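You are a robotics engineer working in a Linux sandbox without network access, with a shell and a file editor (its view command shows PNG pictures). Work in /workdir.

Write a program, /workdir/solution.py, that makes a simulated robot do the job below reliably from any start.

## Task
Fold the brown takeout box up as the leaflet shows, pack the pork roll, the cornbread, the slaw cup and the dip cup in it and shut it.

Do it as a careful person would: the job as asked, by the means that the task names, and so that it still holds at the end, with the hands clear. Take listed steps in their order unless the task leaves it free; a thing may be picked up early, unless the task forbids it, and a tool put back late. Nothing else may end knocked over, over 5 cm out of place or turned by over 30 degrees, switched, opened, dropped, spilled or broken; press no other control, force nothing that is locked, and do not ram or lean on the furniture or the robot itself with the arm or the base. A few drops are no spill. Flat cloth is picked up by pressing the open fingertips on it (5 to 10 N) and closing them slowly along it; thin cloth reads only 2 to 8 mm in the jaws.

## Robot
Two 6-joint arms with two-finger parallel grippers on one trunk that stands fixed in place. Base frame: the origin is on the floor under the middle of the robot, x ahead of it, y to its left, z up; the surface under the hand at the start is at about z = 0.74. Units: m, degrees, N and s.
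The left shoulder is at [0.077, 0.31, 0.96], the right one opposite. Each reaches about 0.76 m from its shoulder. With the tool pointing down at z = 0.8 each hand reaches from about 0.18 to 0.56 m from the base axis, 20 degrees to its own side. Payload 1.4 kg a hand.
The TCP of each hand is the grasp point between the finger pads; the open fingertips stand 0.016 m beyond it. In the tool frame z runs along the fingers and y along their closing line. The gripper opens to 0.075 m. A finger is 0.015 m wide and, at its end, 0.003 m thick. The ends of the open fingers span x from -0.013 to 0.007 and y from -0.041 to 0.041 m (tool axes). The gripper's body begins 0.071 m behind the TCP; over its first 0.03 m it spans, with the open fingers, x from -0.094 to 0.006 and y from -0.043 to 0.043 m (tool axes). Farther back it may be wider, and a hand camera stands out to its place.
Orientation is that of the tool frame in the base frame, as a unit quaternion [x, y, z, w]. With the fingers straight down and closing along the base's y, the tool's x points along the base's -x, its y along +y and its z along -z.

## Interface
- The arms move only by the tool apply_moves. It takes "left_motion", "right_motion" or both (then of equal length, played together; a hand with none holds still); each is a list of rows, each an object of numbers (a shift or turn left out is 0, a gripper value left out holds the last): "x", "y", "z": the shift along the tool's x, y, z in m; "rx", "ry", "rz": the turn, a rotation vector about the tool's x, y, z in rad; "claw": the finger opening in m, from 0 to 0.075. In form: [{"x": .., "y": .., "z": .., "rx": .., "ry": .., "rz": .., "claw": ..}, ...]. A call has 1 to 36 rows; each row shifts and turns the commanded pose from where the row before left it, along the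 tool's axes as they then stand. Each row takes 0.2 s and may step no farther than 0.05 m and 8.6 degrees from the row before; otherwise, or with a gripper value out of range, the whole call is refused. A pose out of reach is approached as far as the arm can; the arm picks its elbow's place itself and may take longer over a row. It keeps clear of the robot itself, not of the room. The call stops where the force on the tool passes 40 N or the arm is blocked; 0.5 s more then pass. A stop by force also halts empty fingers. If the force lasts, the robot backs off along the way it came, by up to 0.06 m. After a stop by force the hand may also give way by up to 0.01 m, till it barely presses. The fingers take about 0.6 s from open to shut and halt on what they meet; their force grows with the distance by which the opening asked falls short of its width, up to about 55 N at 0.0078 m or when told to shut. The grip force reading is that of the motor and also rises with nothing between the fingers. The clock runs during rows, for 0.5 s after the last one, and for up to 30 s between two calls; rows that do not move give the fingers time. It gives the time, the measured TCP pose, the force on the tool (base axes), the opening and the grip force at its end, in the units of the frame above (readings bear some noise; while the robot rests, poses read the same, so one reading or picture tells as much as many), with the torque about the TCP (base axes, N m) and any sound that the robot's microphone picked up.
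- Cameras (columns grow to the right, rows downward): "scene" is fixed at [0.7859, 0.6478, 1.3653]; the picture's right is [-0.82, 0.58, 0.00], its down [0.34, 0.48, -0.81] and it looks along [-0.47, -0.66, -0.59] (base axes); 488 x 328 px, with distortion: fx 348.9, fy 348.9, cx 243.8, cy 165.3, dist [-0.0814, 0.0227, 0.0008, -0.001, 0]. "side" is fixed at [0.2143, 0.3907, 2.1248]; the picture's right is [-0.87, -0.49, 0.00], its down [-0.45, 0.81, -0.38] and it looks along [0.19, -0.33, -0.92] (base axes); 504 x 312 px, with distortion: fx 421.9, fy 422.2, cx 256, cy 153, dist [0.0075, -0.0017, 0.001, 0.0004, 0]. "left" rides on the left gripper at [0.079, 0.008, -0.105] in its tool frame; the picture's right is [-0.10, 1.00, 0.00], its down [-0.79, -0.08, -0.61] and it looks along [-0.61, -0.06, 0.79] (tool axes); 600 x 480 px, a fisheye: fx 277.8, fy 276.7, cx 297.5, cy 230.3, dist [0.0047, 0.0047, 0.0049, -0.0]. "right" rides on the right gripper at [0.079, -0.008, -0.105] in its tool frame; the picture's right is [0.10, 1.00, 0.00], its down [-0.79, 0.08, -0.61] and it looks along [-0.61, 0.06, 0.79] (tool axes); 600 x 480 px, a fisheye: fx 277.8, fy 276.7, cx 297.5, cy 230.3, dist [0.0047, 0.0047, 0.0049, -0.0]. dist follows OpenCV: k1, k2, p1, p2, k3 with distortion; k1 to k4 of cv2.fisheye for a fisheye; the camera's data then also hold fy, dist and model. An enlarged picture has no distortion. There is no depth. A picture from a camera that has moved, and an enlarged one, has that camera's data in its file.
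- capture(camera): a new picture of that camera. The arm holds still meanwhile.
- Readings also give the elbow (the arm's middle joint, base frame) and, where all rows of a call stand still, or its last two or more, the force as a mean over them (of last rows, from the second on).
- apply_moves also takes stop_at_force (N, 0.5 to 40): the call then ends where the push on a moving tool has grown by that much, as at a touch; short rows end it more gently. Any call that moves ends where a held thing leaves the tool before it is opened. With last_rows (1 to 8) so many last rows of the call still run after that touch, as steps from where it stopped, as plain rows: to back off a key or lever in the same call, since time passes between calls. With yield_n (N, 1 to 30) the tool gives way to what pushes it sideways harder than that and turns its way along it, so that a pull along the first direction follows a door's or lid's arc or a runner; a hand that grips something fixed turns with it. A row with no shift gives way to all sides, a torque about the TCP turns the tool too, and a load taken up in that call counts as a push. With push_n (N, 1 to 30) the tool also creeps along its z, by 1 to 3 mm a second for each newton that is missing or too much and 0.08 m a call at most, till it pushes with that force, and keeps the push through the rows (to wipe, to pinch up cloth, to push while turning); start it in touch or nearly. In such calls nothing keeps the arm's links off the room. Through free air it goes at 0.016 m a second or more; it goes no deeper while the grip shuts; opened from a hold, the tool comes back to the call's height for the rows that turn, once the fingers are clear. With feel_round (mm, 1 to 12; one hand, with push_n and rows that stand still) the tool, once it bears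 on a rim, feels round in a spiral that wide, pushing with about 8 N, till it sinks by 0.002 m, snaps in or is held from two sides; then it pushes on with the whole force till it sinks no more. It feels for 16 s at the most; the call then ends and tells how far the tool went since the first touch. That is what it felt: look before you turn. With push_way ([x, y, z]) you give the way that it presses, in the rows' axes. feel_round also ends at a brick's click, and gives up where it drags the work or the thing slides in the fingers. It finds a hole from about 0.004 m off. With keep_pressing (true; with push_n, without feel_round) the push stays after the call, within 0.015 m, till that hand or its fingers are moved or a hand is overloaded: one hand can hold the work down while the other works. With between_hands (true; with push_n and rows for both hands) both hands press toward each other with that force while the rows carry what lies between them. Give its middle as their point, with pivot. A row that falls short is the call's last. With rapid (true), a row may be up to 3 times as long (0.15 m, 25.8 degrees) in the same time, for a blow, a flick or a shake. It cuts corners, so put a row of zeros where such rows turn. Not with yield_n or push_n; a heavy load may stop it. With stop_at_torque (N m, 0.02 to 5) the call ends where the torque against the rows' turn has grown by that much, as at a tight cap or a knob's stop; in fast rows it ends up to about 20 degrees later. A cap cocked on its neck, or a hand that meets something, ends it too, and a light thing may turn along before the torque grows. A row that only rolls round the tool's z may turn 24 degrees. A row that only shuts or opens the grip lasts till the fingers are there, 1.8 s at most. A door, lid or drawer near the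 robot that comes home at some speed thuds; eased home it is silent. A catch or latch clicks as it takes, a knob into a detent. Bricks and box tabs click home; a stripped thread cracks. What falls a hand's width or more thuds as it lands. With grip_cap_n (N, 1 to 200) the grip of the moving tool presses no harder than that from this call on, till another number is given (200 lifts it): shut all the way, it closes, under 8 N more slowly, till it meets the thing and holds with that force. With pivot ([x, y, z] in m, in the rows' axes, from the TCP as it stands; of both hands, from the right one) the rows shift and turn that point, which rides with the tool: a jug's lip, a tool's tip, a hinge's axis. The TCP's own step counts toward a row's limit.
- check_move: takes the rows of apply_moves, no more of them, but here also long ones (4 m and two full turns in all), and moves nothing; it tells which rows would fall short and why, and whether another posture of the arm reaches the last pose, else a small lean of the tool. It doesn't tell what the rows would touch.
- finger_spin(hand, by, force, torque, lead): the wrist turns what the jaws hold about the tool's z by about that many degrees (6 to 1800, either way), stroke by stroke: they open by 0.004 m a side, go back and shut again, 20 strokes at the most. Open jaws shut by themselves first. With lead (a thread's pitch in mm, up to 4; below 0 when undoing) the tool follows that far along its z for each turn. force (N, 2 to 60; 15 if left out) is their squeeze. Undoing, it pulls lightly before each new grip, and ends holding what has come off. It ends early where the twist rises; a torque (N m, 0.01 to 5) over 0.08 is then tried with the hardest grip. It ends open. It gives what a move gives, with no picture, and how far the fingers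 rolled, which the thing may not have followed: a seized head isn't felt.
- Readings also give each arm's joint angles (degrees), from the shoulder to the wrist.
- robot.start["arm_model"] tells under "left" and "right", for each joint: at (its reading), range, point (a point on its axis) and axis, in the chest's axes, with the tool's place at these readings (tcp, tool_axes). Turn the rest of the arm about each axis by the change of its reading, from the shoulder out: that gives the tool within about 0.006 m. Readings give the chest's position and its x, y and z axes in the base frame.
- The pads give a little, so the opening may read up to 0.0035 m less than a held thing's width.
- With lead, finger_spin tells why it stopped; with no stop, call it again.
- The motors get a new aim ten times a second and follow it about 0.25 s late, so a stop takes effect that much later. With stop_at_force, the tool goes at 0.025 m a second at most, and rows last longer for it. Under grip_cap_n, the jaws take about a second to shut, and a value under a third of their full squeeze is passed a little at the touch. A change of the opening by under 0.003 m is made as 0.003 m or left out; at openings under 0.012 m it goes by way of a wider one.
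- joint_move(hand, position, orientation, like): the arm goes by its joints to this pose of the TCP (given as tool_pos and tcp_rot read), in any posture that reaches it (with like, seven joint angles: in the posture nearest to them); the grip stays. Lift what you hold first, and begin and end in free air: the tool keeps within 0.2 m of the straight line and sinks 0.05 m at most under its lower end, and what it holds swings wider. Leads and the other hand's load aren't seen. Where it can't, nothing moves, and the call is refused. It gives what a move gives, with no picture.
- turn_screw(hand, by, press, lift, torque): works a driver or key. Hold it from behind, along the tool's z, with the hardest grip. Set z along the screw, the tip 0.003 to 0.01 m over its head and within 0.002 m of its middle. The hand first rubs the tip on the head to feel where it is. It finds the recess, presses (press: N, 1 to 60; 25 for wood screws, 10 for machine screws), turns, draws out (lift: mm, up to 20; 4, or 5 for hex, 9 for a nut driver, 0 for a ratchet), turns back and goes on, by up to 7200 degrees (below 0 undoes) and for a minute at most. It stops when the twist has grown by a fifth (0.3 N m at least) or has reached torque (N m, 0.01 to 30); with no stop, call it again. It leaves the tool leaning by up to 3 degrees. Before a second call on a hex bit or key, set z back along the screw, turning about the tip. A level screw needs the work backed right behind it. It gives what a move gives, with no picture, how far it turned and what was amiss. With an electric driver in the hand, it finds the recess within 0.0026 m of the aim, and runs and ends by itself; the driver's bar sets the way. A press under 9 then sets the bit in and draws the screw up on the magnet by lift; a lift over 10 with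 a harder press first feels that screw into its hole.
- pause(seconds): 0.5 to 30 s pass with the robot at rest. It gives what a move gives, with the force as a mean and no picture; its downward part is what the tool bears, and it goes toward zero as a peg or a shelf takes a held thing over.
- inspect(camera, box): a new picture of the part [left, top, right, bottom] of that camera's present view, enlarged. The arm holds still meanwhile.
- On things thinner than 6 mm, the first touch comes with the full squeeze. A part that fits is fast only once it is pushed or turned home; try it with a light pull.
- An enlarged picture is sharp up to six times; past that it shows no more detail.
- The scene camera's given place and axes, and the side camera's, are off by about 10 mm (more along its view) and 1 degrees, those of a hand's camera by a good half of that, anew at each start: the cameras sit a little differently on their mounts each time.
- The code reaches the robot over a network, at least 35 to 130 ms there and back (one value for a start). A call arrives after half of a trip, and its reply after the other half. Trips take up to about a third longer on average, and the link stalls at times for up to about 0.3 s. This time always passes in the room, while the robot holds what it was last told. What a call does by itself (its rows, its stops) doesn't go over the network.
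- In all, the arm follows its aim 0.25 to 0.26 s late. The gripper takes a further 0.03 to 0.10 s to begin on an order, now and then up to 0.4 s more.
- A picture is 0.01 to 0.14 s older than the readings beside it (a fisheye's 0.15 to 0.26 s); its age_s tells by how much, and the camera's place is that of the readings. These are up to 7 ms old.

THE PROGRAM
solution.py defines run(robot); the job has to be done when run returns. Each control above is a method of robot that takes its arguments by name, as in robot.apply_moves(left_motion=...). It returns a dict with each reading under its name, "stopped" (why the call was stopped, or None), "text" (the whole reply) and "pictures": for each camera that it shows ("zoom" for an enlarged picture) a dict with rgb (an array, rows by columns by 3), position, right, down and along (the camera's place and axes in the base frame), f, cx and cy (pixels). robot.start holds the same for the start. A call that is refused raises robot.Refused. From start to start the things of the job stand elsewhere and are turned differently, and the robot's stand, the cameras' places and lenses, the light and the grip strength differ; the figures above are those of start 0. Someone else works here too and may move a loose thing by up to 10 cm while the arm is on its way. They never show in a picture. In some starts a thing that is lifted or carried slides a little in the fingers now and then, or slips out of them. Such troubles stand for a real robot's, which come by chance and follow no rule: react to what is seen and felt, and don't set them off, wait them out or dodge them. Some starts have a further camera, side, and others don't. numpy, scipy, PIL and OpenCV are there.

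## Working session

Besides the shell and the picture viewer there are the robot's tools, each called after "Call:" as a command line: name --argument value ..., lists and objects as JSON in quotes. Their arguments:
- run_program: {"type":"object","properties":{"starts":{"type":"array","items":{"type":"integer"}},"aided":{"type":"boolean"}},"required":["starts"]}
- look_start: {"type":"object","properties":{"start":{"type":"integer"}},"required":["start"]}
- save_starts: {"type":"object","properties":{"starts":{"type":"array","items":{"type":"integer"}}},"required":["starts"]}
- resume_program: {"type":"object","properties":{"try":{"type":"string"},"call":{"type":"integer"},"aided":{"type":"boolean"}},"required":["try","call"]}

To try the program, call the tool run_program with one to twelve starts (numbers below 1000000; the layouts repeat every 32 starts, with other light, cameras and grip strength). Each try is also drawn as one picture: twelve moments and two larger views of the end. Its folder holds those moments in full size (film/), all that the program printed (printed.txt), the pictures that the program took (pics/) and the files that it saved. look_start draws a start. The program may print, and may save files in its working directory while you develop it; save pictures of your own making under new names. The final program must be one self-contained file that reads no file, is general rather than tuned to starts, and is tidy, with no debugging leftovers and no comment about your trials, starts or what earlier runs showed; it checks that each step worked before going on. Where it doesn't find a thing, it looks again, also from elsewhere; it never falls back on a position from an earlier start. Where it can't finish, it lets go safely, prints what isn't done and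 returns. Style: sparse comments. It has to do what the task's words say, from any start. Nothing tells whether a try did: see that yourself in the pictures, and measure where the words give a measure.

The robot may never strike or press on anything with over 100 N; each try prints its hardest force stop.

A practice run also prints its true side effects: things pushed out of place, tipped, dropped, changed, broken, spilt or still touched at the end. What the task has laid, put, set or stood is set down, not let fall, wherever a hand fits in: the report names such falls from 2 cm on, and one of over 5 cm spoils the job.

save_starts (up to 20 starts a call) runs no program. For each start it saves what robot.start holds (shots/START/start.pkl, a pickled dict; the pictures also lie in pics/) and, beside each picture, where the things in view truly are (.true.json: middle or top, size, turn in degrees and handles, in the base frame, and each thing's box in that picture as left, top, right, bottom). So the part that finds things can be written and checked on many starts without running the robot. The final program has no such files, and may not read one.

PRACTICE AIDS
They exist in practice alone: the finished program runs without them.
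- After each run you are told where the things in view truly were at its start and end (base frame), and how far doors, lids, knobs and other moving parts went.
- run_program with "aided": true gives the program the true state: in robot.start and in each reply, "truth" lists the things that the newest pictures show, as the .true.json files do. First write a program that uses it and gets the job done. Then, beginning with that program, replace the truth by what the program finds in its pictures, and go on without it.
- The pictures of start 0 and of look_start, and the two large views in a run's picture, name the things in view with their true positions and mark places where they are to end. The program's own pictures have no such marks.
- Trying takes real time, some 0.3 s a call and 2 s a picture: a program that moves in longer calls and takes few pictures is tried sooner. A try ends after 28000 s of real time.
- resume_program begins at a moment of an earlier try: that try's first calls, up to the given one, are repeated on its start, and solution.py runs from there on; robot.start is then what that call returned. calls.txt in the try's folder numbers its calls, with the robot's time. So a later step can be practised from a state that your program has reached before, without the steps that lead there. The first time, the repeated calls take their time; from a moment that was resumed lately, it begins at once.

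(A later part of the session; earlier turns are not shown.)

```bash
cd /workdir && wc -l src/* && cat src/a_core.py src/b_model.py
```

```text
   163 src/a_core.py
   351 src/b_model.py
   335 src/c_see.py
   218 src/d_arm.py
   703 src/e_plan.py
   199 src/f_cell.py
   397 src/g_hands.py
   198 src/h_job.py
  2564 total
import copy
import re
from collections import namedtuple

import cv2
import numpy as np
from scipy.optimize import least_squares
from scipy.spatial.transform import Rotation as Rot

TABLE = 0.74
CARD = 0.003
WIDE = 0.075
UP = np.array([0.0, 0.0, 1.0])
ZERO = np.zeros(3)
TIP = np.array([0.0, 0.0, 0.016])
WRIST = np.array([0.0447, 0.0, 0.182])
UPPER, FORE, HAND = 0.264, 0.2522, 0.074
GAINS = np.array([80.0, 80, 80, 10, 10, 10])
LIMITS = np.array([[-148, -88, 16, -88, -88, -118], [173, 118, 175, 88, 88, 118]])
SIDE = {'left': 1, 'right': -1}
RANDOM = np.random.default_rng(1)


class Failed(Exception):
    pass


def vec(*v):
    return np.array(v, float)


def combos(*axes):
    return [a.ravel() for a in np.meshgrid(*axes)]


def norm(v):
    return np.linalg.norm(v, axis=-1)


def unit(v):
    v = np.asarray(v, float)
    return v / np.maximum(norm(v), 1e-12)[..., None]


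def capped(v, most):
    return v * min(1.0, most / max(norm(v), 1e-9))


def expm(v):
    return cv2.Rodrigues(np.asarray(v, float))[0]


def logm(R):
    return Rot.from_matrix(R).as_rotvec()


def sind(a):
    return np.sin(np.radians(a))


def cosd(a):
    return np.cos(np.radians(a))


def about(k, a):
    R = np.zeros(np.shape(a) + (3, 3))
    i, j = (k + 1) % 3, (k + 2) % 3
    R[..., k, k] = 1
    R[..., i, i] = R[..., j, j] = cosd(a)
    R[..., j, i] = sind(a)
    R[..., i, j] = -R[..., j, i]
    return R


def rx(a):
    return about(0, a)


def ry(a):
    return about(1, a)


def rz(a):
    return about(2, a)


def hor(az):
    return rz(az)[..., 0]


def lean(az, tilt):
    """Direction that is tilted from straight down toward the azimuth."""
    return (rz(az) @ ry(180 - np.asarray(tilt)))[..., 2]


def frame(z, x):
    """Tool axes from the fingers' direction and the camera's side."""
    z = unit(z)
    y = unit(np.cross(z, x))
    return np.stack([np.cross(y, z), y, z + 0 * y], -1)


def azimuth(v):
    return np.degrees(np.arctan2(v[..., 1], v[..., 0]))


def wrap(a):
    return (a + 180) % 360 - 180


def shoulder(name):
    return vec(0.06, 0.3 * SIDE[name], 0.96)


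def ik(name, tip, R):
    """Joint angles for fingertip poses, and the reach left over."""
    w = tip - R @ WRIST - shoulder(name)
    a = azimuth(w)
    L = rz(-a) @ R
    yaw = np.degrees(np.arcsin(np.clip(L[..., 1, 2], -1, 1)))
    pitch = np.degrees(np.arctan2(L[..., 0, 2], L[..., 2, 2])) % 360
    r = norm(w[..., :2]) - 0.02 - HAND * sind(pitch)
    h = w[..., 2] - HAND * cosd(pitch)
    d = np.hypot(r, h)
    el = np.arccos(np.clip((d * d - UPPER ** 2 - FORE ** 2) / (2 * UPPER * FORE), -1, 1))
    sh = np.degrees(np.arctan2(r, h) - np.arctan2(FORE * np.sin(el), UPPER + FORE * np.cos(el)))
    el = np.degrees(el) + 13.76
    roll = azimuth((rx(yaw) @ ry(-pitch) @ L)[..., 0])
    return np.stack([a, sh, el, pitch - sh - el, yaw, roll], -1), UPPER + FORE - d


def links(name, q):
    """Shoulder, elbow, wrist joints and fingertip, and the tool's axes."""
    a, sh, el, bend, yaw, roll = np.moveaxis(q, -1, 0)
    A = rz(a)
    pts = [shoulder(name) + A[..., 0] * 0.02]
    for length, angle in ((UPPER, sh), (FORE, sh + el - 13.76), (HAND, sh + el + bend)):
        pts.append(pts[-1] + (A @ ry(angle))[..., 2] * length)
    R = A @ ry(sh + el + bend) @ rx(-yaw) @ rz(roll)
    return pts + [pts[-1] + R @ WRIST], R


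def fk(name, q):
    pts, R = links(name, q)
    return pts[-1], R


def jacobian(name, q):
    """Fingertip shift and turn for each joint's turn."""
    pts, R = links(name, q)
    A = rz(q[..., 0])
    axes = [A[..., 2], A[..., 1], A[..., 1], A[..., 1], -(A @ ry(q[..., 1:4].sum(-1)))[..., 0], R[..., 2]]
    points = [shoulder(name), *pts[:4], pts[3]]
    return np.stack([np.concatenate([np.cross(a, pts[4] - p), a], -1) for a, p in zip(axes, points)], -1)


def loaded(name, q, force):
    """The angles that the soft joints must be asked for to push with this force."""
    return q + np.degrees(force @ jacobian(name, q)[..., :3, :] / GAINS)


def slack(q):
    return np.minimum(q - LIMITS[0], LIMITS[1] - q).min(-1)


def mirrored(points):
    return [(-x, y) for x, y in points[::-1]]


def both_halves(points):
    return points + mirrored(points)


def make_panels():
    """Parent, hinge point, way out from the hinge and outline of each panel on the flat blank."""
    ear = [(104.8, 88.3), (152.5, 88.3), (152.5, 128), (142.3, 147.7), (104.8, 147.7)]
    wing = [(97, 150.7), (106, 152.4), (115, 158.7), (124, 169), (133, 182.7), (141.5, 200.4), (141.5, 293), (97, 310)]
    side = [(101.6, -88.8), (154.4, -88.8), (154.4, 88.8), (101.6, 88.8)]
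    table = {
        'base': (None, (0, 0), (0, 1), both_halves([(101.6, -91.5), (101.6, 91.8)])),
        'front': ('base', (0, -91.5), (0, -1), both_halves([(102.6, -144.6), (102.6, -91.5)])),
        'top': ('front', (0, -144.6), (0, -1), both_halves([(99, -151.3), (99, -144.6)])),
        'inner': ('top', (0, -151.3), (0, -1), both_halves([(95.9, -202), (98.7, -151.3)])),
        'back': ('base', (0, 91.8), (0, 1), both_halves([(101.1, 91.8), (101.1, 144.7)])),
        'lid': ('back', (0, 144.7), (0, 1), both_halves([(97.2, 144.7), (97.2, 317.6)])),
        'flap': ('lid', (0, 317.6), (0, 1), both_halves([(91.5, 317.6), (80, 362)])),
    }
    for name, s, turn in (('near', 1, list), ('far', -1, mirrored)):
        table[name] = 'base', (s * 101.6, 0), (s, 0), turn(side)
        table[name + ' back ear'] = name, (s * 128.6, 88.3), (0, 1), turn(ear)
        table[name + ' front ear'] = name, (s * 128.6, -88.3), (0, -1), turn([(x, -y) for x, y in ear[::-1]])
        table[name + ' wing'] = 'lid', (s * 97, 247), (s, 0), turn(wing)
    return {name: (parent, vec(*hinge, 0) / 1000, vec(*out, 0), np.c_[outline, np.zeros(len(outline))] / 1000)
            for name, (parent, hinge, out, outline) in table.items()}


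PANELS = make_panels()


def rim_of(outline, gap):
    """Points along a convex outline that runs anticlockwise, and the ways out from them."""
    points, ways = [], []
    for a, b in zip(outline, np.roll(outline, -1, 0)):
        count = int(round(norm(b - a) / gap))
        points += [a + (b - a) * (k + 0.5) / count for k in range(count)]
        ways += [np.cross(unit(b - a), UP)] * count
    return np.array(points), np.array(ways)


def sides_of(outline):
    """Rows (a, b, c) for which a x + b y + c is the distance outside each side."""
    ways = np.cross(unit(np.roll(outline, -1, 0) - outline), UP)
    return np.resize(np.c_[ways[:, :2], -(ways * outline).sum(1)], (8, 3))


def lineage(name):
    return [name] + lineage(PANELS[name][0]) if PANELS[name][0] else []


NAMES = list(PANELS)
SIDES = np.array([sides_of(panel[3]) for panel in PANELS.values()])
CARRIES = np.array([[hinge in lineage(name) for hinge in NAMES] for name in NAMES])
RIMS = [rim_of(panel[3], 0.009) for panel in PANELS.values()]
RIM, RIM_OUT = (np.concatenate(part) for part in zip(*RIMS))
OWNER = np.repeat(np.arange(len(NAMES)), [len(rim[0]) for rim in RIMS])


def across(P, eye, along, out):
    """Ways out from edges, square to them and to the lines of sight."""
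    N = unit(np.cross(along, P - eye))
    return N * np.sign((N * out).sum(-1))[:, None]


class Placed:
    """Something that stands on the table."""

    floor = TABLE

    def __init__(self, x, y, yaw):
        self.set(x, y, yaw)

    def set(self, x, y, yaw):
        self.c, self.yaw, self.R = vec(x, y, self.floor), yaw, rz(yaw)

    @property
    def pose(self):
        return vec(*self.c[:2], self.yaw)

    def w(self, *p):
        return self.c + np.array(p[0] if len(p) == 1 else p, float) @ self.R.T

    def b(self, p):
        return (p - self.c) @ self.R


class Box(Placed):
    tint = 'card'

    def __init__(self, x, y, yaw, angles=None):
        super().__init__(x, y, yaw)
        self.angles = dict.fromkeys(PANELS, 0.0) | (angles or {})

    def bent(self, angles):
        return Box(*self.pose, self.angles | angles)

    def moved(self, pose):
        return Box(*pose, self.angles)

    def place(self, name, above=None):
        """Turn and shift that carry the panel from the flat blank to where it is."""
        parent, hinge, out, _ = PANELS[name]
        if parent is None:
            return self.R, self.c + UP * CARD / 2
        R, t = above or self.place(parent)
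        turned = R @ expm(vec(out[1], -out[0], 0) * np.radians(self.angles[name]))
        return turned, t + (R - turned) @ hinge

    def places(self):
        found = {}
        for name, panel in PANELS.items():
            found[name] = self.place(name, found.get(panel[0]))
        return [np.array(part) for part in zip(*found.values())]

    def hinge(self, name):
        """Middle of the hinge, and the panel's axes: out from the hinge, along it, off the inner face."""
        R, t = self.place(name)
        _, hinge, out, _ = PANELS[name]
        return t + R @ hinge, R @ np.array([out, (-out[1], out[0], 0), UP]).T

    def slab(self, name, place=None):
        R, t = place or self.place(name)
        outline = PANELS[name][3]
        low, high = outline.min(0), outline.max(0)
        return t + R @ (low + high) / 2, R, (high - low + UP * CARD) / 2

    def slabs(self, skip=()):
        """The panels that stand up from the table."""
        slabs = [self.slab(name, place) for name, place in zip(NAMES, zip(*self.places())) if name not in skip]
        return [s for s in slabs if s[0][2] > TABLE + CARD]

    def shape(self):
        return [self.slab(name, place) for name, place in zip(NAMES, zip(*self.places()))]

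    def rim(self):
        R, t = self.places()
        return np.einsum('nij,nj->ni', R[OWNER], RIM) + t[OWNER]

    def edges(self, eye, picked=slice(None)):
        """The panels' outlines as seen from there: points, ways out, and whether card lies before or behind them."""
        R, t = self.places()
        rim, rim_out, owner = RIM[picked], RIM_OUT[picked], OWNER[picked]
        local = np.einsum('pji,pj->pi', R, eye - t)
        sight = local[owner] - rim
        face = np.sign(sight[:, 2]) * -np.sign((sight * rim_out).sum(1))
        out, up = np.einsum('nij,nj->ni', R[owner], rim_out), R[owner, :, 2]
        P = np.einsum('nij,nj->ni', R[owner], rim) + t[owner] + up * face[:, None] * CARD / 2
        N = across(P, eye, np.cross(up, out), out + up * face[:, None])
        rays = (P + N * 0.003 - eye) @ R
        depth = -local[:, None, 2] / (rays[..., 2] + 1e-12)
        hit = ((local[:, None] + rays * depth[..., None] + UP) @ SIDES.transpose(0, 2, 1)).max(-1) < 0.001
        hit[owner, np.arange(len(owner))] = False
        return P, N, (hit & (depth < 0.992)).any(0), hit.any(0)

    def contour(self, eye):
        P, N, _, backed = self.edges(eye)
        return P[~backed], N[~backed], OWNER[~backed]

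    def marks(self, eye, gap):
        """Tints, the points where they should show or not, and the weights of these."""
        P, N, _ = self.contour(eye if self.slabs() else self.c + 100 * UP)
        P, N = (a[::len(a) // (30 if gap > 0.03 else 60) + 1] for a in (P, N))
        N = N * gap * np.resize([0.5, 1.4, 0.9], (len(N), 1))
        return [('card', P - N, 1.2), ('card', P + N, -0.8)]


class Leaflet(Placed):
    FOOT, HALF, HEIGHT, TILT = vec(0, -0.0965, 0.002), 0.21, 0.297, rx(62.5)
    DRAWINGS = (-0.098, 0.052, 0.025), (0.102, 0.045, 0.022), (0.152, 0.143, 0.015), (-0.148, 0.222, 0.01)

    def sheet(self, u, v):
        return self.w(self.FOOT + np.stack(np.broadcast_arrays(u, v, 0), -1) @ self.TILT.T)

    def slabs(self):
        sheet = self.sheet(0, self.HEIGHT / 2), self.R @ self.TILT, vec(self.HALF + 0.01, self.HEIGHT / 2 + 0.01, 0.012)
        return [sheet, (self.w(0, 0.01, 0.01), self.R, vec(self.HALF, 0.095, 0.01))]

    def marks(self, eye, gap):
        def border(out, top):
            u, v = np.linspace(-0.19, 0.19, 10), np.linspace(0.02, top, 5)
            return np.r_[self.sheet(u, -out), self.sheet(self.HALF + out, v), self.sheet(-self.HALF - out, v)]

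        brown = [self.sheet(u + r * cosd(a), v + r * sind(a)) for u, v, r in self.DRAWINGS for a in (45, 135, 225, 315)]
        white = self.sheet(*np.meshgrid((-0.18, -0.02, 0.04, 0.17), (0.03, 0.07))).reshape(-1, 3)
        return [('paper', np.r_[border(-min(gap, 0.015), 0.28), white], 1), ('paper', border(gap, 0.1), -0.7), ('card', np.array(brown), 1.5)]


class Food(Placed):
    KINDS = {'pork roll': ('card', 0.125, 0.052, 0.038), 'cornbread': ('yellow', 0.052, 0.052, 0.034),
             'slaw cup': ('green', 0.056, 0.056, 0.04), 'dip cup': ('red', 0.05, 0.05, 0.032)}

    def __init__(self, name, x, y, yaw, floor=TABLE):
        self.name, self.floor, self.tint, self.size = name, floor, self.KINDS[name][0], vec(*self.KINDS[name][1:])
        self.round, self.long = 'cup' in name, name == 'pork roll'
        self.wide, self.loose = min(WIDE, self.size[1] + 0.022), self.size[1] + 0.009
        super().__init__(x, y, yaw)

    def slabs(self):
        middle, half = self.c + UP * self.size[2] / 2, self.size / 2
        return [(middle, rz(a), half * [0.98, 0.55, 1]) for a in (0, 60, 120)] if self.round else [(middle, self.R, half)]

    def balls(self):
        spots = self.w(np.outer((-0.037, 0, 0.037) if self.long else (0,), (1, 0, 0)) + UP * 0.02)
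        return spots, np.full(len(spots), self.size[1] / 2 + 0.005 * (not self.round))

    def turns(self):
        """Turns after which it looks the same."""
        return np.arange(0, 360, 15 if self.round else 180 if self.long else 90)

    def grips(self):
        """Fingertip places and tool axes in its own frame, for each turn and each kind of grip, and the drawbacks of the kinds."""
        alongs = (0, -0.02, 0.02, -0.04, 0.04) if self.long else (0, -0.006) if self.round else (0, -0.012, -0.022)
        pitch, side, along = combos(np.arange(-30, 56, 6.0), (0, -10, 10, -20, 20), alongs)
        Rs = rx(side) @ ry(-pitch) @ frame(-UP, vec(-1, 0, 0))
        low = 0.008 + lowest(Rs, self.size[1] + 0.012)
        depth = np.clip(self.size[2] * 0.55 - low, 0.004, 0.01)
        tips = np.c_[along, 0 * along, np.maximum(low, self.size[2] * 0.3)] + Rs[..., 2] * [1, 1, 0] * depth[:, None]
        flaws = np.abs(pitch) / 250 + np.abs(side) / 50 + np.abs(along) * (15 if self.long else 30)
        return tips @ rz(-self.turns()), rz(self.turns())[:, None] @ Rs, flaws

    def corners(self):
        """Corners of its coloured part: the whole of it, or the pork roll's label."""
        x, y, top = self.size * [0.5, 0.5, 1]
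        if self.round:
            return np.concatenate([hor(np.arange(0, 360, 15)) * x * r + UP * z for r, z in ((1, top - 0.001), (1, top - 0.003), (0.8, 0))])
        ends = [(0.0255, 0.0105, top)] if self.long else [(x - a, y - b, z) for z in (0.002, top - 0.002) for a, b in ((0.003, 0.0005), (0.0005, 0.003))]
        return np.array([(i * a, j * b, z) for a, b, z in ends for i in (1, -1) for j in (1, -1)])

    def marks(self, eye, gap):
        P = self.w(self.corners())
        Q = (P - eye) @ frame(P.mean(0) - eye, vec(1, 0.3, 0))
        Q = np.float32(Q[:, :2] / Q[:, 2:] * norm(eye - self.c) * 1000)
        hull = cv2.convexHull(Q, returnPoints=False)[:, 0]
        hull = np.r_[hull, hull[0]]
        done = np.r_[0, np.cumsum(norm(np.diff(Q[hull], axis=0)))]
        A, B = (np.stack([np.interp((np.arange(36) + share) / 36 * done[-1], done, v) for v in P[hull].T], 1) for share in (0.45, 0.55))
        N = across(A, eye, B - A, A - P.mean(0)) * np.resize([0.5, 1.4, 0.9], (36, 1))
        inside, outside = A - N * min(gap, 0.005), A + N * gap
        if self.long:
            foil = self.w([(x, y, self.size[2]) for x in (-0.05, -0.038, 0.038, 0.05) for y in (-0.012, 0, 0.012)])
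            return [('card', inside, 1.2), ('card', outside, -0.8), ('paper', foil, 0.8), ('card', foil, -0.8)]
        if self.round:
            return [((self.tint, 'paper'), inside, 1), ((self.tint, 'paper'), outside, -0.8), (self.tint, inside, 0.3)]
        return [('card', inside, 0.8), ('card', outside, -0.5), ('yellow', inside, 0.4), ('yellow', outside, -0.4)]


class Table:
    def __init__(self, yaw, reaches):
        self.yaw, self.outs, self.reaches = yaw, hor(yaw + np.arange(0, 360, 90)), reaches

    def bear(self, P):
        """Puts the edges that weren't seen just beyond these points, which are known to lie on the table."""
        least = (P @ self.outs.T).max(0)
        self.reaches = np.where(self.reaches > least - 0.02, self.reaches, least + 0.03)

    def inside(self, P):
        """How far the points lie within the table's edges."""
        return (self.reaches - P @ self.outs.T).min(-1)


def span(name):
    _, hinge, out, outline = PANELS[name]
    return ((outline - hinge) @ out).max() + (span('inner') if name == 'top' else 0)


def hand_balls(width):
    """Balls that fill the hand, in the tool's axes from the fingertip; the tips come first."""
    balls = []
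    for depth, count in ((2, 2), (8, 3), (15, 3), (23, 4), (32, 4), (43, 4), (55, 4), (68, 4)):
        r = max(1.5, np.interp(depth, (0, 28, 68), (2, 6.5, 23.5)) / 2)
        for x in np.linspace(6 - r, -7 - 0.93 * depth + r, count):
            balls += [(x, s * (width * 500 + r), -depth, r) for s in (1, -1)]
    balls += [(x, y, -88, 15) for x in (-8, -32, -56, -82) for y in (-30, 0, 30)]
    balls += [(-45, 0, -125, 32), (-45, 0, -165, 30), (-82, 0, -116, 17), (85, 0, -132, 20)] + [(x, 0, -134, 8) for x in (5, 25, 45)]
    return np.array(balls) / 1000


WRIST_BALLS = np.array([(-70, 0, 78, 33), (-70, 0, 55, 31), (-25, 0, 66, 32), (-3, 0, 10, 47)]) / 1000
FOREARM_BALLS = np.array([(0, 0, -42, 40), (0, 0, -100, 35), (0, 0, -150, 38), (0, 0, -195, 48), (10, 0, -240, 70)]) / 1000


FINGERS = 56


def body(name, q, width=0.0):
    pts, R = links(name, q)
    swing, slope = rz(q[..., 0]), q[..., 1] + q[..., 2]
    parts = (pts[4], R, hand_balls(width)), (pts[2], swing @ ry(slope + q[..., 3]), WRIST_BALLS), (pts[2], swing @ ry(slope), FOREARM_BALLS)
    centres = [p[..., None, :] + balls[:, :3] @ np.swapaxes(axes, -1, -2) for p, axes, balls in parts]
    return np.concatenate(centres, -2).astype(np.float32), np.concatenate([balls[:, 3] for _, _, balls in parts]).astype(np.float32)


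def coarse(centres, radii):
    keep = (radii > 0.0075) | (np.arange(len(radii)) < 2)
    return centres[..., keep, :], radii[keep]


def bulk(centres, radii):
    keep = np.nonzero(radii > 0.0195)[0]
    return centres[..., keep, :], radii[keep]


def slab_gap(centres, radii, slabs):
    flat = centres.reshape(-1, 3).T
    gap = np.ones(flat.shape[1], np.float32)
    for middle, R, half in slabs:
        d = np.abs(np.float32(R.T) @ flat - np.float32(middle @ R)[:, None]) - np.float32(half)[:, None]
        gap = np.minimum(gap, np.sqrt((np.maximum(d, 0) ** 2).sum(0)) + np.minimum(d.max(0), 0))
    return (gap.reshape(centres.shape[:-1]) - radii).min(-1)


def ball_gap(centres, radii, others, other_radii):
    flat = centres.reshape(-1, 3)
    pairs = (-2 * others) @ flat.T
    pairs += (others ** 2).sum(1)[:, None] + np.float32(1e-6)
    pairs += (flat ** 2).sum(1)
    np.sqrt(np.abs(pairs, out=pairs), out=pairs)
    pairs -= other_radii[:, None]
    return (pairs.min(0).reshape(centres.shape[:-1]) - radii).min(-1)


def jut(R, way, width=0.0):
    """How far the chisel-shaped tips stand out that way from the point between them."""
    d = way @ R
    return np.maximum(0.006 * d[..., 0], -0.007 * d[..., 0]) + (width / 2 + 0.002) * np.abs(d[..., 1])


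def lowest(R, width=0.0):
    return jut(R, -UP, width)


TRUNK = [(vec(*middle), np.eye(3), vec(*half)) for middle, half in (
    ((0.03, 0, 0.826), (0.134, 0.435, 0.035)), ((0, 0, 0.9), (0.14, 0.12, 0.06)),
    ((0.06, 0.3, 0.94), (0.055, 0.05, 0.1)), ((0.06, -0.3, 0.94), (0.055, 0.05, 0.1)))]


RAIL = np.array([(x, y, z, 16) for x, z in ((-5, -92), (-12, -110)) for y in (-60, -40, -20, 0, 20, 40, 60)]) / 1000


def screen(name, q, width):
    """Balls that cover all of the arm that a camera may see."""
    centres, radii = body(name, q, width)
    pts, R = links(name, q)
    rail, upper = pts[4][..., None, :] + RAIL[:, :3] @ np.swapaxes(R, -1, -2), np.linspace(pts[0], pts[1], 7, axis=-2)
    return np.concatenate([centres, rail, upper], -2), np.concatenate([radii, RAIL[:, 3], np.full(7, 0.05)])
```

```bash
cd /workdir && cat src/c_see.py
```

```text
def project(lens, Q):
    x, y, z, d = Q[..., 0], Q[..., 1], Q[..., 2], lens.get('dist')
    if lens.get('model') == 'fisheye':
        r = np.hypot(x, y)
        angle = np.arctan2(r, z)
        a2 = angle * angle
        scale = angle * (1 + a2 * (d[0] + a2 * (d[1] + a2 * (d[2] + a2 * d[3])))) / np.maximum(r, 1e-9)
        u, v = x * scale, y * scale
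    else:
        z = np.maximum(z, 1e-4)
        u, v = x / z, y / z
        if d is not None:
            r2 = np.minimum(u * u + v * v, 2)
            k = 1 + r2 * (d[0] + r2 * (d[1] + r2 * d[4]))
            u, v = u * k + 2 * d[2] * u * v + d[3] * (r2 + 2 * u * u), v * k + d[2] * (r2 + 2 * v * v) + 2 * d[3] * u * v
    return np.stack([lens['cx'] + lens['f'] * u, lens['cy'] + lens.get('fy', lens['f']) * v], -1)


def sights(lens, uv):
    """Near enough, the lines of sight of these pixels in the camera's axes."""
    xy = (uv - [lens['cx'], lens['cy']]) / lens['f']
    r = norm(xy)[..., None] + 1e-9
    if lens.get('model') == 'fisheye':
        angle = r / (1 + lens['dist'][0] * r * r)
        return np.concatenate([xy * np.sin(angle) / r, np.cos(angle)], -1)
    return unit(np.concatenate([xy, 1 + lens.get('dist', [0])[0] * r * r], -1))


def told_pose(picture):
    U, _, V = np.linalg.svd(np.array([picture['right'], picture['down'], picture['along']], float).T)
    return np.array(picture['position'], float), U @ V


def sample(image, uv):
    flat = np.float32(uv).reshape(-1, 2)
    rows = np.resize(flat, (len(flat) // 1024 + 1, 1024, 2))
    values = cv2.remap(image, rows, None, cv2.INTER_LINEAR, borderValue=(np.nan,) * 4)
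    return values.reshape(-1, *image.shape[2:])[:len(flat)].reshape(uv.shape[:-1] + image.shape[2:])


def ramp(x, low, high):
    return np.clip((x - low) / (high - low), 0, 1)


def pierce(eye, rays, slab):
    """How far along each ray the slab is met; infinite where it isn't."""
    middle, R, half = slab
    start, way = (eye - middle) @ R, rays @ R + 1e-9
    near, far = (-start / way - np.abs(half / way)).max(-1), (-start / way + np.abs(half / way)).min(-1)
    return np.where((far > near) & (near > 0), near, np.inf)


def balance(picture):
    """Gains that make grey things grey."""
    rgb = cv2.blur(np.float32(picture['rgb']), (5, 5))[::5, ::5].reshape(-1, 3)
    cast = np.log(rgb[(rgb.min(1) > 25) & (rgb.max(1) < 240)])
    cast -= cast.mean(1, keepdims=True)
    usual = np.median(cast, 0)
    for _ in range(3):
        usual = np.median(cast[norm(cast - usual) < 0.1], 0)
    return np.float32(np.exp(-usual))


class Shot:
    """A picture with its camera's place, how unsure that is, and what the robot hides in it."""

    def __init__(self, picture, pose, doubt, gains, balls, slabs):
        self.lens, (self.eye, self.R), self.doubt = picture, pose, np.repeat(doubt, 3)
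        self.rgb = cv2.GaussianBlur(np.float32(picture['rgb']), (0, 0), 0.8) * gains
        height, width = self.rgb.shape[:2]
        grid = np.stack(np.meshgrid(np.arange(2, width + 3, 6), np.arange(2, height + 3, 6)), -1)
        self.rays = np.float32(sights(picture, grid) @ self.R.T)
        offsets = np.float32(balls[0] - self.eye)
        spread = (balls[1] + 0.001 + 0.012 * norm(offsets)) / norm(offsets)
        hidden = (self.rays @ unit(offsets).T > np.sqrt(np.maximum(1 - spread ** 2, 0)) + (spread > 0.7)).any(-1)
        if picture.get('model') == 'fisheye':
            hidden |= norm(grid - [picture['cx'], picture['cy']]) > 1.05 * picture['f']
        self.hidden, self.maps = hidden | self.covered(slabs), {}
        self.args = picture.get('call'), pose, doubt, gains, balls  #D

    def covered(self, slabs):
        return np.any([np.isfinite(pierce(self.eye, self.rays, slab)) for slab in slabs], 0)

    def without(self, slabs=()):
        """A copy in which these slabs count as hidden, too."""
        shot = copy.copy(self)
        shot.hidden, shot.maps = self.hidden | self.covered(slabs), {}
        return shot

    def uv(self, P):
        return project(self.lens, (P - self.eye.astype(P.dtype)) @ self.R.astype(P.dtype))

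    def read(self, tint, P):
        """The value of one of the TINTS, or the greatest of several, at these points; not a number where they aren't seen."""
        if isinstance(tint, tuple):
            return np.max([self.read(one, P) for one in tint], 0)
        if tint not in self.maps:
            veil = self.hidden.repeat(6, 0).repeat(6, 1)[:self.rgb.shape[0], :self.rgb.shape[1]]
            self.maps[tint] = np.float32(np.where(veil, np.nan, TINTS[tint](*cv2.split(self.rgb))))
        return sample(self.maps[tint], self.uv(P))


def card(r, g, b):
    return ramp((r - b) / (r + g + b + 30), 0.05, 0.12)


TINTS = {
    'card': card,
    'warmth': lambda r, g, b: (r - b) / 40,
    'paper': lambda r, g, b: ramp(b / np.percentile(g[::8, ::8], 25).clip(45, 95), 1.15, 1.7) * (1 - card(r, g, b)),
    'light': lambda r, g, b: np.log(r + g + b + 30),
    'red': lambda r, g, b: ramp((r - 2 * g + b) / (r + g + b + 30), 0.06, 0.14),
    'yellow': lambda r, g, b: ramp((g - b) / (r + g + b + 30), 0.1, 0.135) * (r > g),
    'green': lambda r, g, b: np.maximum(ramp(np.minimum(g - b, 3 * (g - r)) / (r + g + b + 30), 0.02, 0.07), 0.6 * ramp(np.minimum(g, g + b - r + 40), 225, 240)),
}
SHARP = {'card': 'warmth'}


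def locate(thing, shots, spread, gaps, count=2000, screens=()):
    """Moves the thing to where its marks fit the pictures best, within the spread; tells how well they fit and how many are seen."""
    poses = thing.pose + RANDOM.uniform(-1, 1, (count, 3)) * spread
    poses[0], spread = thing.pose, vec(*spread) * 2.5 / count ** (1 / 3)
    for gap in gaps:
        score, seen = 0, 1e-9
        turns, places = np.float32(rz(-poses[:, 2])), np.float32(poses * [1, 1, 0] + UP * thing.floor)[:, None]
        for shot in shots:
            for tint, P, weight in thing.marks(shot.eye, gap):
                for slab in screens:
                    P = P[pierce(shot.eye, P - shot.eye, slab) > 1]
                values = shot.read(tint, np.float32(thing.b(P)) @ turns + places)
                score, seen = score + weight * np.nansum(2 * values - 1, 1), seen + abs(weight) * np.isfinite(values).sum(1)
        best = np.argsort(-score)[:30]
        thing.set(*poses[best[0]])
        poses = poses[best[(RANDOM.uniform(size=400) ** 2 * 30).astype(int)]] + RANDOM.normal(size=(400, 3)) * spread
        poses[0], spread = thing.pose, spread / 2
    return score[best[0]] / seen[best[0]], seen[best[0]]


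def find_edges(shot, tint, P, N, reach):
    """How far out from each point the tint falls off, and the size of a pixel there."""
    pixel = 0.001 / norm(shot.uv(P + N * 0.001) - shot.uv(P)).clip(0.05)
    half = int(np.clip(reach / np.median(pixel) / 0.7, 3, 22))
    step = np.maximum(reach / half, 0.5 * pixel)
    marks = np.arange(-half - 2, half + 3)
    profile = shot.read(SHARP.get(tint, tint), P[:, None] + N[:, None] * (step[:, None] * marks)[..., None])
    fall = np.nan_to_num(profile[:, :-4] + profile[:, 1:-3] - profile[:, 3:-1] - profile[:, 4:]) / 2
    k, rows = np.argmax(fall * (1 - 0.3 * np.abs(marks[2:-2]) / half), 1), np.arange(len(P))
    a, b, c = (fall[rows, np.clip(k + i, 0, 2 * half)] for i in (-1, 0, 1))
    offset = (k - half + np.clip(0.5 * (a - c) / np.minimum(a - 2 * b + c, -1e-6), -0.5, 0.5)) * step
    beyond = shot.read(tint, P + N * (offset + 3 * step)[:, None])
    return np.where((b > 0.2) & (k > 0) & (k < 2 * half) & (beyond < 0.6), offset, np.nan), pixel


def refine(thing, shots, reaches, free=(0.03, 0.03, 8), hinges=None):
    """Fits the thing's pose, the named hinges and the cameras' places to the outlines; tells how many points agree in each picture."""
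    hinges = hinges or {}
    own = 3 + len(hinges)
    sigma = np.concatenate([free, list(hinges.values())] + [shot.doubt for shot in shots]) + 1e-7
    done = np.zeros(len(sigma))
    for reach in reaches:
        rows, offsets, pixels, counts = [], [], [], []
        for k, shot in enumerate(shots):
            P, N, owner = thing.contour(shot.eye)
            offset, pixel = find_edges(shot, thing.tint, P, N, reach + 0.5 * shot.doubt[0])
            P, N, owner, pixel, offset = (a[np.isfinite(offset)] for a in (P, N, owner, pixel, offset))
            J = np.zeros((len(P), len(sigma)))
            J[:, :2], J[:, 2] = N[:, :2], np.radians(np.cross(P - thing.c, N)[:, 2])
            for i, name in enumerate(hinges):
                O, M = thing.hinge(name)
                J[:, 3 + i] = -np.radians(np.cross(P - O, N) @ M[:, 1]) * CARRIES[owner, NAMES.index(name)]
            J[:, own + 6 * k:own + 6 * k + 6] = -np.c_[N, np.cross(P - shot.eye, N)]
            rows.append(J * sigma)
            offsets.append(offset)
            pixels.append(pixel)
            counts.append(np.full(len(P), k))
        J, offset, pixel = (np.concatenate(a) for a in (rows, offsets, pixels))
        noise, error = np.hypot(0.6 * pixel, 0.0005), offset
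        for share in (1, 0.5, 0.25, 0.15, 0.15):
            scale = np.maximum(reach * share, noise)
            weight = 1 / (1 + (error / scale / 1.5) ** 2) ** 2 / scale ** 2
            x = np.linalg.solve(J.T @ (J * weight[:, None]) + np.eye(len(sigma)), J.T @ (weight * offset) - done)
            error = offset - J @ x
        done, x = done + x, x * sigma
        thing.set(*(thing.pose + x[:3]))
        for name, turn in zip(hinges, x[3:]):
            thing.angles[name] += turn
        for shot, change in zip(shots, x[own:].reshape(-1, 6)):
            shot.eye, shot.R = shot.eye + change[:3], expm(change[3:]) @ shot.R
    return np.bincount(np.concatenate(counts)[np.abs(error) < 2 * noise], minlength=len(shots))


def outline_share(box, shots):
    """How well card lies just inside the box's outline and none just outside, and how much of the outline is seen."""
    steps = []
    for shot in shots:
        P, N, _ = box.contour(shot.eye)
        steps.append(shot.read('card', P - N * 0.003) - shot.read('card', P + N * 0.003))
    steps = np.concatenate(steps)
    return np.nansum(steps) / (np.isfinite(steps).sum() + 1), np.isfinite(steps).sum()


def evidence(box, name, picked, shots):
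    """How well the picked edges, which that hinge carries, show in the pictures."""
    total, (O, M) = 0.0, box.hinge(name)
    for shot in shots:
        P, N, hidden, backed = box.edges(shot.eye, picked)
        inside, outside = (shot.read('card', P + N * gap) for gap in (-0.002, 0.002))
        light = shot.read('light', P[:, None] + N[:, None] * np.arange(-0.002, 0.0021, 0.001)[:, None])
        step = ramp(np.abs(light[:, 2:] - light[:, :-2]).max(1), 0.04, 0.2)
        value = np.where(backed, 0.7 * step + inside - 1.3, inside - outside - 0.5)
        total += np.nansum(value * ~hidden * ramp(norm(np.cross(P - O, M[:, 1])), 0.005, 0.035))
    return total


def scan(box, name, shots, expected, low, high, unknown):
    """The angle of the hinge that shows best, leaning a little toward the expected one."""
    picked = CARRIES[OWNER, NAMES.index(name)] & ~CARRIES[OWNER][:, [NAMES.index(n) for n in unknown]].any(1)
    angles = np.arange(low, high + 1, 1.0 if name in ('back', 'lid') else 2.0)
    scores = np.array([evidence(box.bent({name: angle}), name, picked, shots) for angle in angles])
    scan.last = angles, scores  #D
    return angles[np.argmax(scores + 1.5 * np.exp(-((angles - expected) / 10) ** 2))]


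def find_fingertip(picture, gains, guess, up):
    """The pixel of a dark finger's apex, if it stands before card."""
    k, r, up = 4, 20, unit(up)
    side = vec(-up[1], up[0])
    a, b = np.meshgrid(*[np.arange(-r * k, r * k + 1) / k] * 2)
    uv = guess + a[..., None] * side - b[..., None] * up
    rgb = sample(np.float32(picture['rgb']), uv) * gains
    red, brown = rgb[..., 0], card(*cv2.split(cv2.GaussianBlur(rgb, (0, 0), 0.8 * k)))
    low, high = np.percentile(red, (2, 60))
    count, labels, stats, _ = cv2.connectedComponentsWithStats(np.uint8(red < (low + high) / 2))
    if not high > low + 50 or count < 2:
        return None
    largest = 1 + np.argmax(stats[1:, 4])
    finger, top = labels == largest, stats[largest, 1]
    x = np.nonzero(finger[top:top + 3 * k])[1].mean()
    if not (5 * k < top < (2 * r - 10) * k and 7 * k < x < (2 * r - 7) * k and finger[-1].any() and finger[top + 8 * k].sum() < 19 * k):
        return None
    window = np.s_[top - 4 * k:top + 8 * k, int(x) - 7 * k:int(x) + 7 * k]
    around = cv2.dilate(np.uint8(finger), np.ones((4 * k + 1, 4 * k + 1)))[window] == 0
    return guess + (x / k - r) * side - (top / k - r) * up if brown[window][around].min() > 0.5 else None


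def find_blank(shots):
    """The flat blank, with the cameras' places fitted to it; None if it isn't seen."""
    rough = Box(0.45, 0, 0)
    locate(rough, shots, (0.3, 0.5, 180), (0.04, 0.035, 0.025), 9000)
    tries = []
    for box in (rough, Box(*rough.w(0, 0.15, 0)[:2], rough.yaw + 180)):
        copies = [copy.copy(shot) for shot in shots]
        locate(box, copies, (0.06, 0.06, 10), (0.025, 0.02, 0.015), 600)
        tries.append((refine(box, copies, (0.04, 0.025, 0.015, 0.008, 0.004, 0.002)).sum(), box, copies))
    (worse, *_), (count, box, copies) = sorted(tries, key=lambda t: t[0])
    shots[:] = copies
    log('   blank', count, worse)  #D
    return box if count > 100 and count > 1.2 * worse else None


def find_leaflet(shots):
    for _ in range(3):
        leaflet = Leaflet(0.6, 0, 0)
        fit, seen = locate(leaflet, shots, (0.4, 0.7, 180), (0.04, 0.03, 0.02, 0.012, 0.008), 15000)
        if fit > 0.45 and seen > 40:
            return leaflet
    return None


def find_food(name, shots, near, spread, screens, floor=TABLE):
    """The food, if it is seen within the spread round that place."""
    kind = Food(name, 0, 0, 0)
    steps = np.arange(-spread, spread, 0.004)
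    P = np.float32(np.stack(np.meshgrid(near[0] + steps, near[1] + steps, floor + kind.size[2] - 0.003), -1)[:, :, 0])
    values = np.float32([shot.read(kind.tint, P) for shot in shots])
    tint = np.nansum(values, 0) / np.float32(np.isfinite(values).sum(0) + 0.5)
    spots = cv2.GaussianBlur(tint, (0, 0), 1.7 if kind.long else 3) - cv2.GaussianBlur(tint, (0, 0), 8)
    peaks = np.nonzero((spots >= cv2.dilate(spots, np.ones((11, 11)))) & (spots > max(0.08, 0.5 * spots.max())))
    turn, best = 0 if kind.round else kind.turns()[1] / 2, (0.38, None)
    for place in P[peaks][np.argsort(-spots[peaks])[:4]]:
        food = Food(name, *place[:2], 0, floor)
        locate(food, shots, (0.012, 0.012, turn), (0.008,), 500, screens)
        fit, seen = locate(food, shots, (0.006, 0.006, turn / 3), (0.007, 0.005), 300, screens)
        food.fit = fit, seen  #D
        if fit > best[0] and seen > 25:
            best = fit, food
    if best[1]:
        locate(best[1], shots, (0.003, 0.003, turn / 10), (0.003, 0.002, 0.0015), 300, screens)
    return best[1]


def find_table(shots, box):
    """The table's edges are the straight steps from dark to light round the blank."""
    def steps(azimuths, reach):
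        out, along = hor(azimuths)[:, None, None], hor(azimuths + 90)[:, None, None]
        P = np.float32(box.c + out * reach[..., None, None] + along * np.arange(-0.6, 0.61, 0.04)[:, None])
        total = 0
        for shot, dark in zip(shots, darks):
            below = np.float32(((shot.eye - P) * out).sum(-1) > 0)[..., None] * np.float32(UP * 0.02)
            light = shot.read('light', P - below)
            total = total + np.nansum(np.clip((light[:, 2:] - light[:, :-2]) / 0.3, -1, 1) * (light[:, :-2] < dark + 0.6), -1)
        return total.max(1), np.take_along_axis(reach + 0 * azimuths[:, None], total.argmax(1)[:, None] + 1, 1)[:, 0]

    P, N, _ = box.contour(box.c + 100 * UP)
    darks = [np.nanmedian(np.r_[shot.read('light', P + N * 0.015), 5.4]) for shot in shots]
    yaws = box.yaw - 44 + np.arange(0, 360, 2.0)
    strength, reach = (a.reshape(4, -1) for a in steps(yaws, np.arange(0.06, 0.8, 0.012)[None]))
    k = np.argmax(strength.sum(0))
    turns, seen = yaws[k] + np.arange(-2, 2.1, 0.25), strength[:, k] > 8
    fine = np.array([steps(turns + 90 * side, reach[side, k] + np.arange(-0.03, 0.031, 0.003)[None]) for side in range(4)])
    i = np.argmax(seen @ fine[:, 0])
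    table = Table(turns[i] if seen.any() else box.yaw, np.where(seen, fine[:, 1, i], -np.inf))
    table.reaches += table.outs @ box.c
    log('   table', strength[:, k].round(), table.yaw, table.reaches * 1000)  #D
    return table


def fit_box(box, shots, turned, spread):
    """Fits the box's pose and hinges to the pictures; tells whether they agree with it."""
    trial, shots = box.bent({}), [copy.copy(shot) for shot in shots]
    if spread:
        locate(trial, shots, (spread, spread, 250 * spread), (0.025, 0.015, 0.008) if spread > 0.05 else (0.012, 0.008), int(30000 * spread))
        refine(trial, shots, (0.012, 0.006))
    for k, name in enumerate(turned):
        trial.angles[name] = scan(trial, name, shots, trial.angles[name], 0, 130, [n for n in turned[k + 1:] if name in lineage(n)])
    refine(trial, shots, (0.008, 0.004, 0.002), hinges={name: 4 for name in NAMES if trial.angles[name] and name != 'inner'})
    share, seen = outline_share(trial, shots)
    log('   fit %.2f' % share, seen)  #D
    if share < 0.5 or seen < 60:
        return False
    box.set(*trial.pose)
    box.angles.update(trial.angles)
    return True
```

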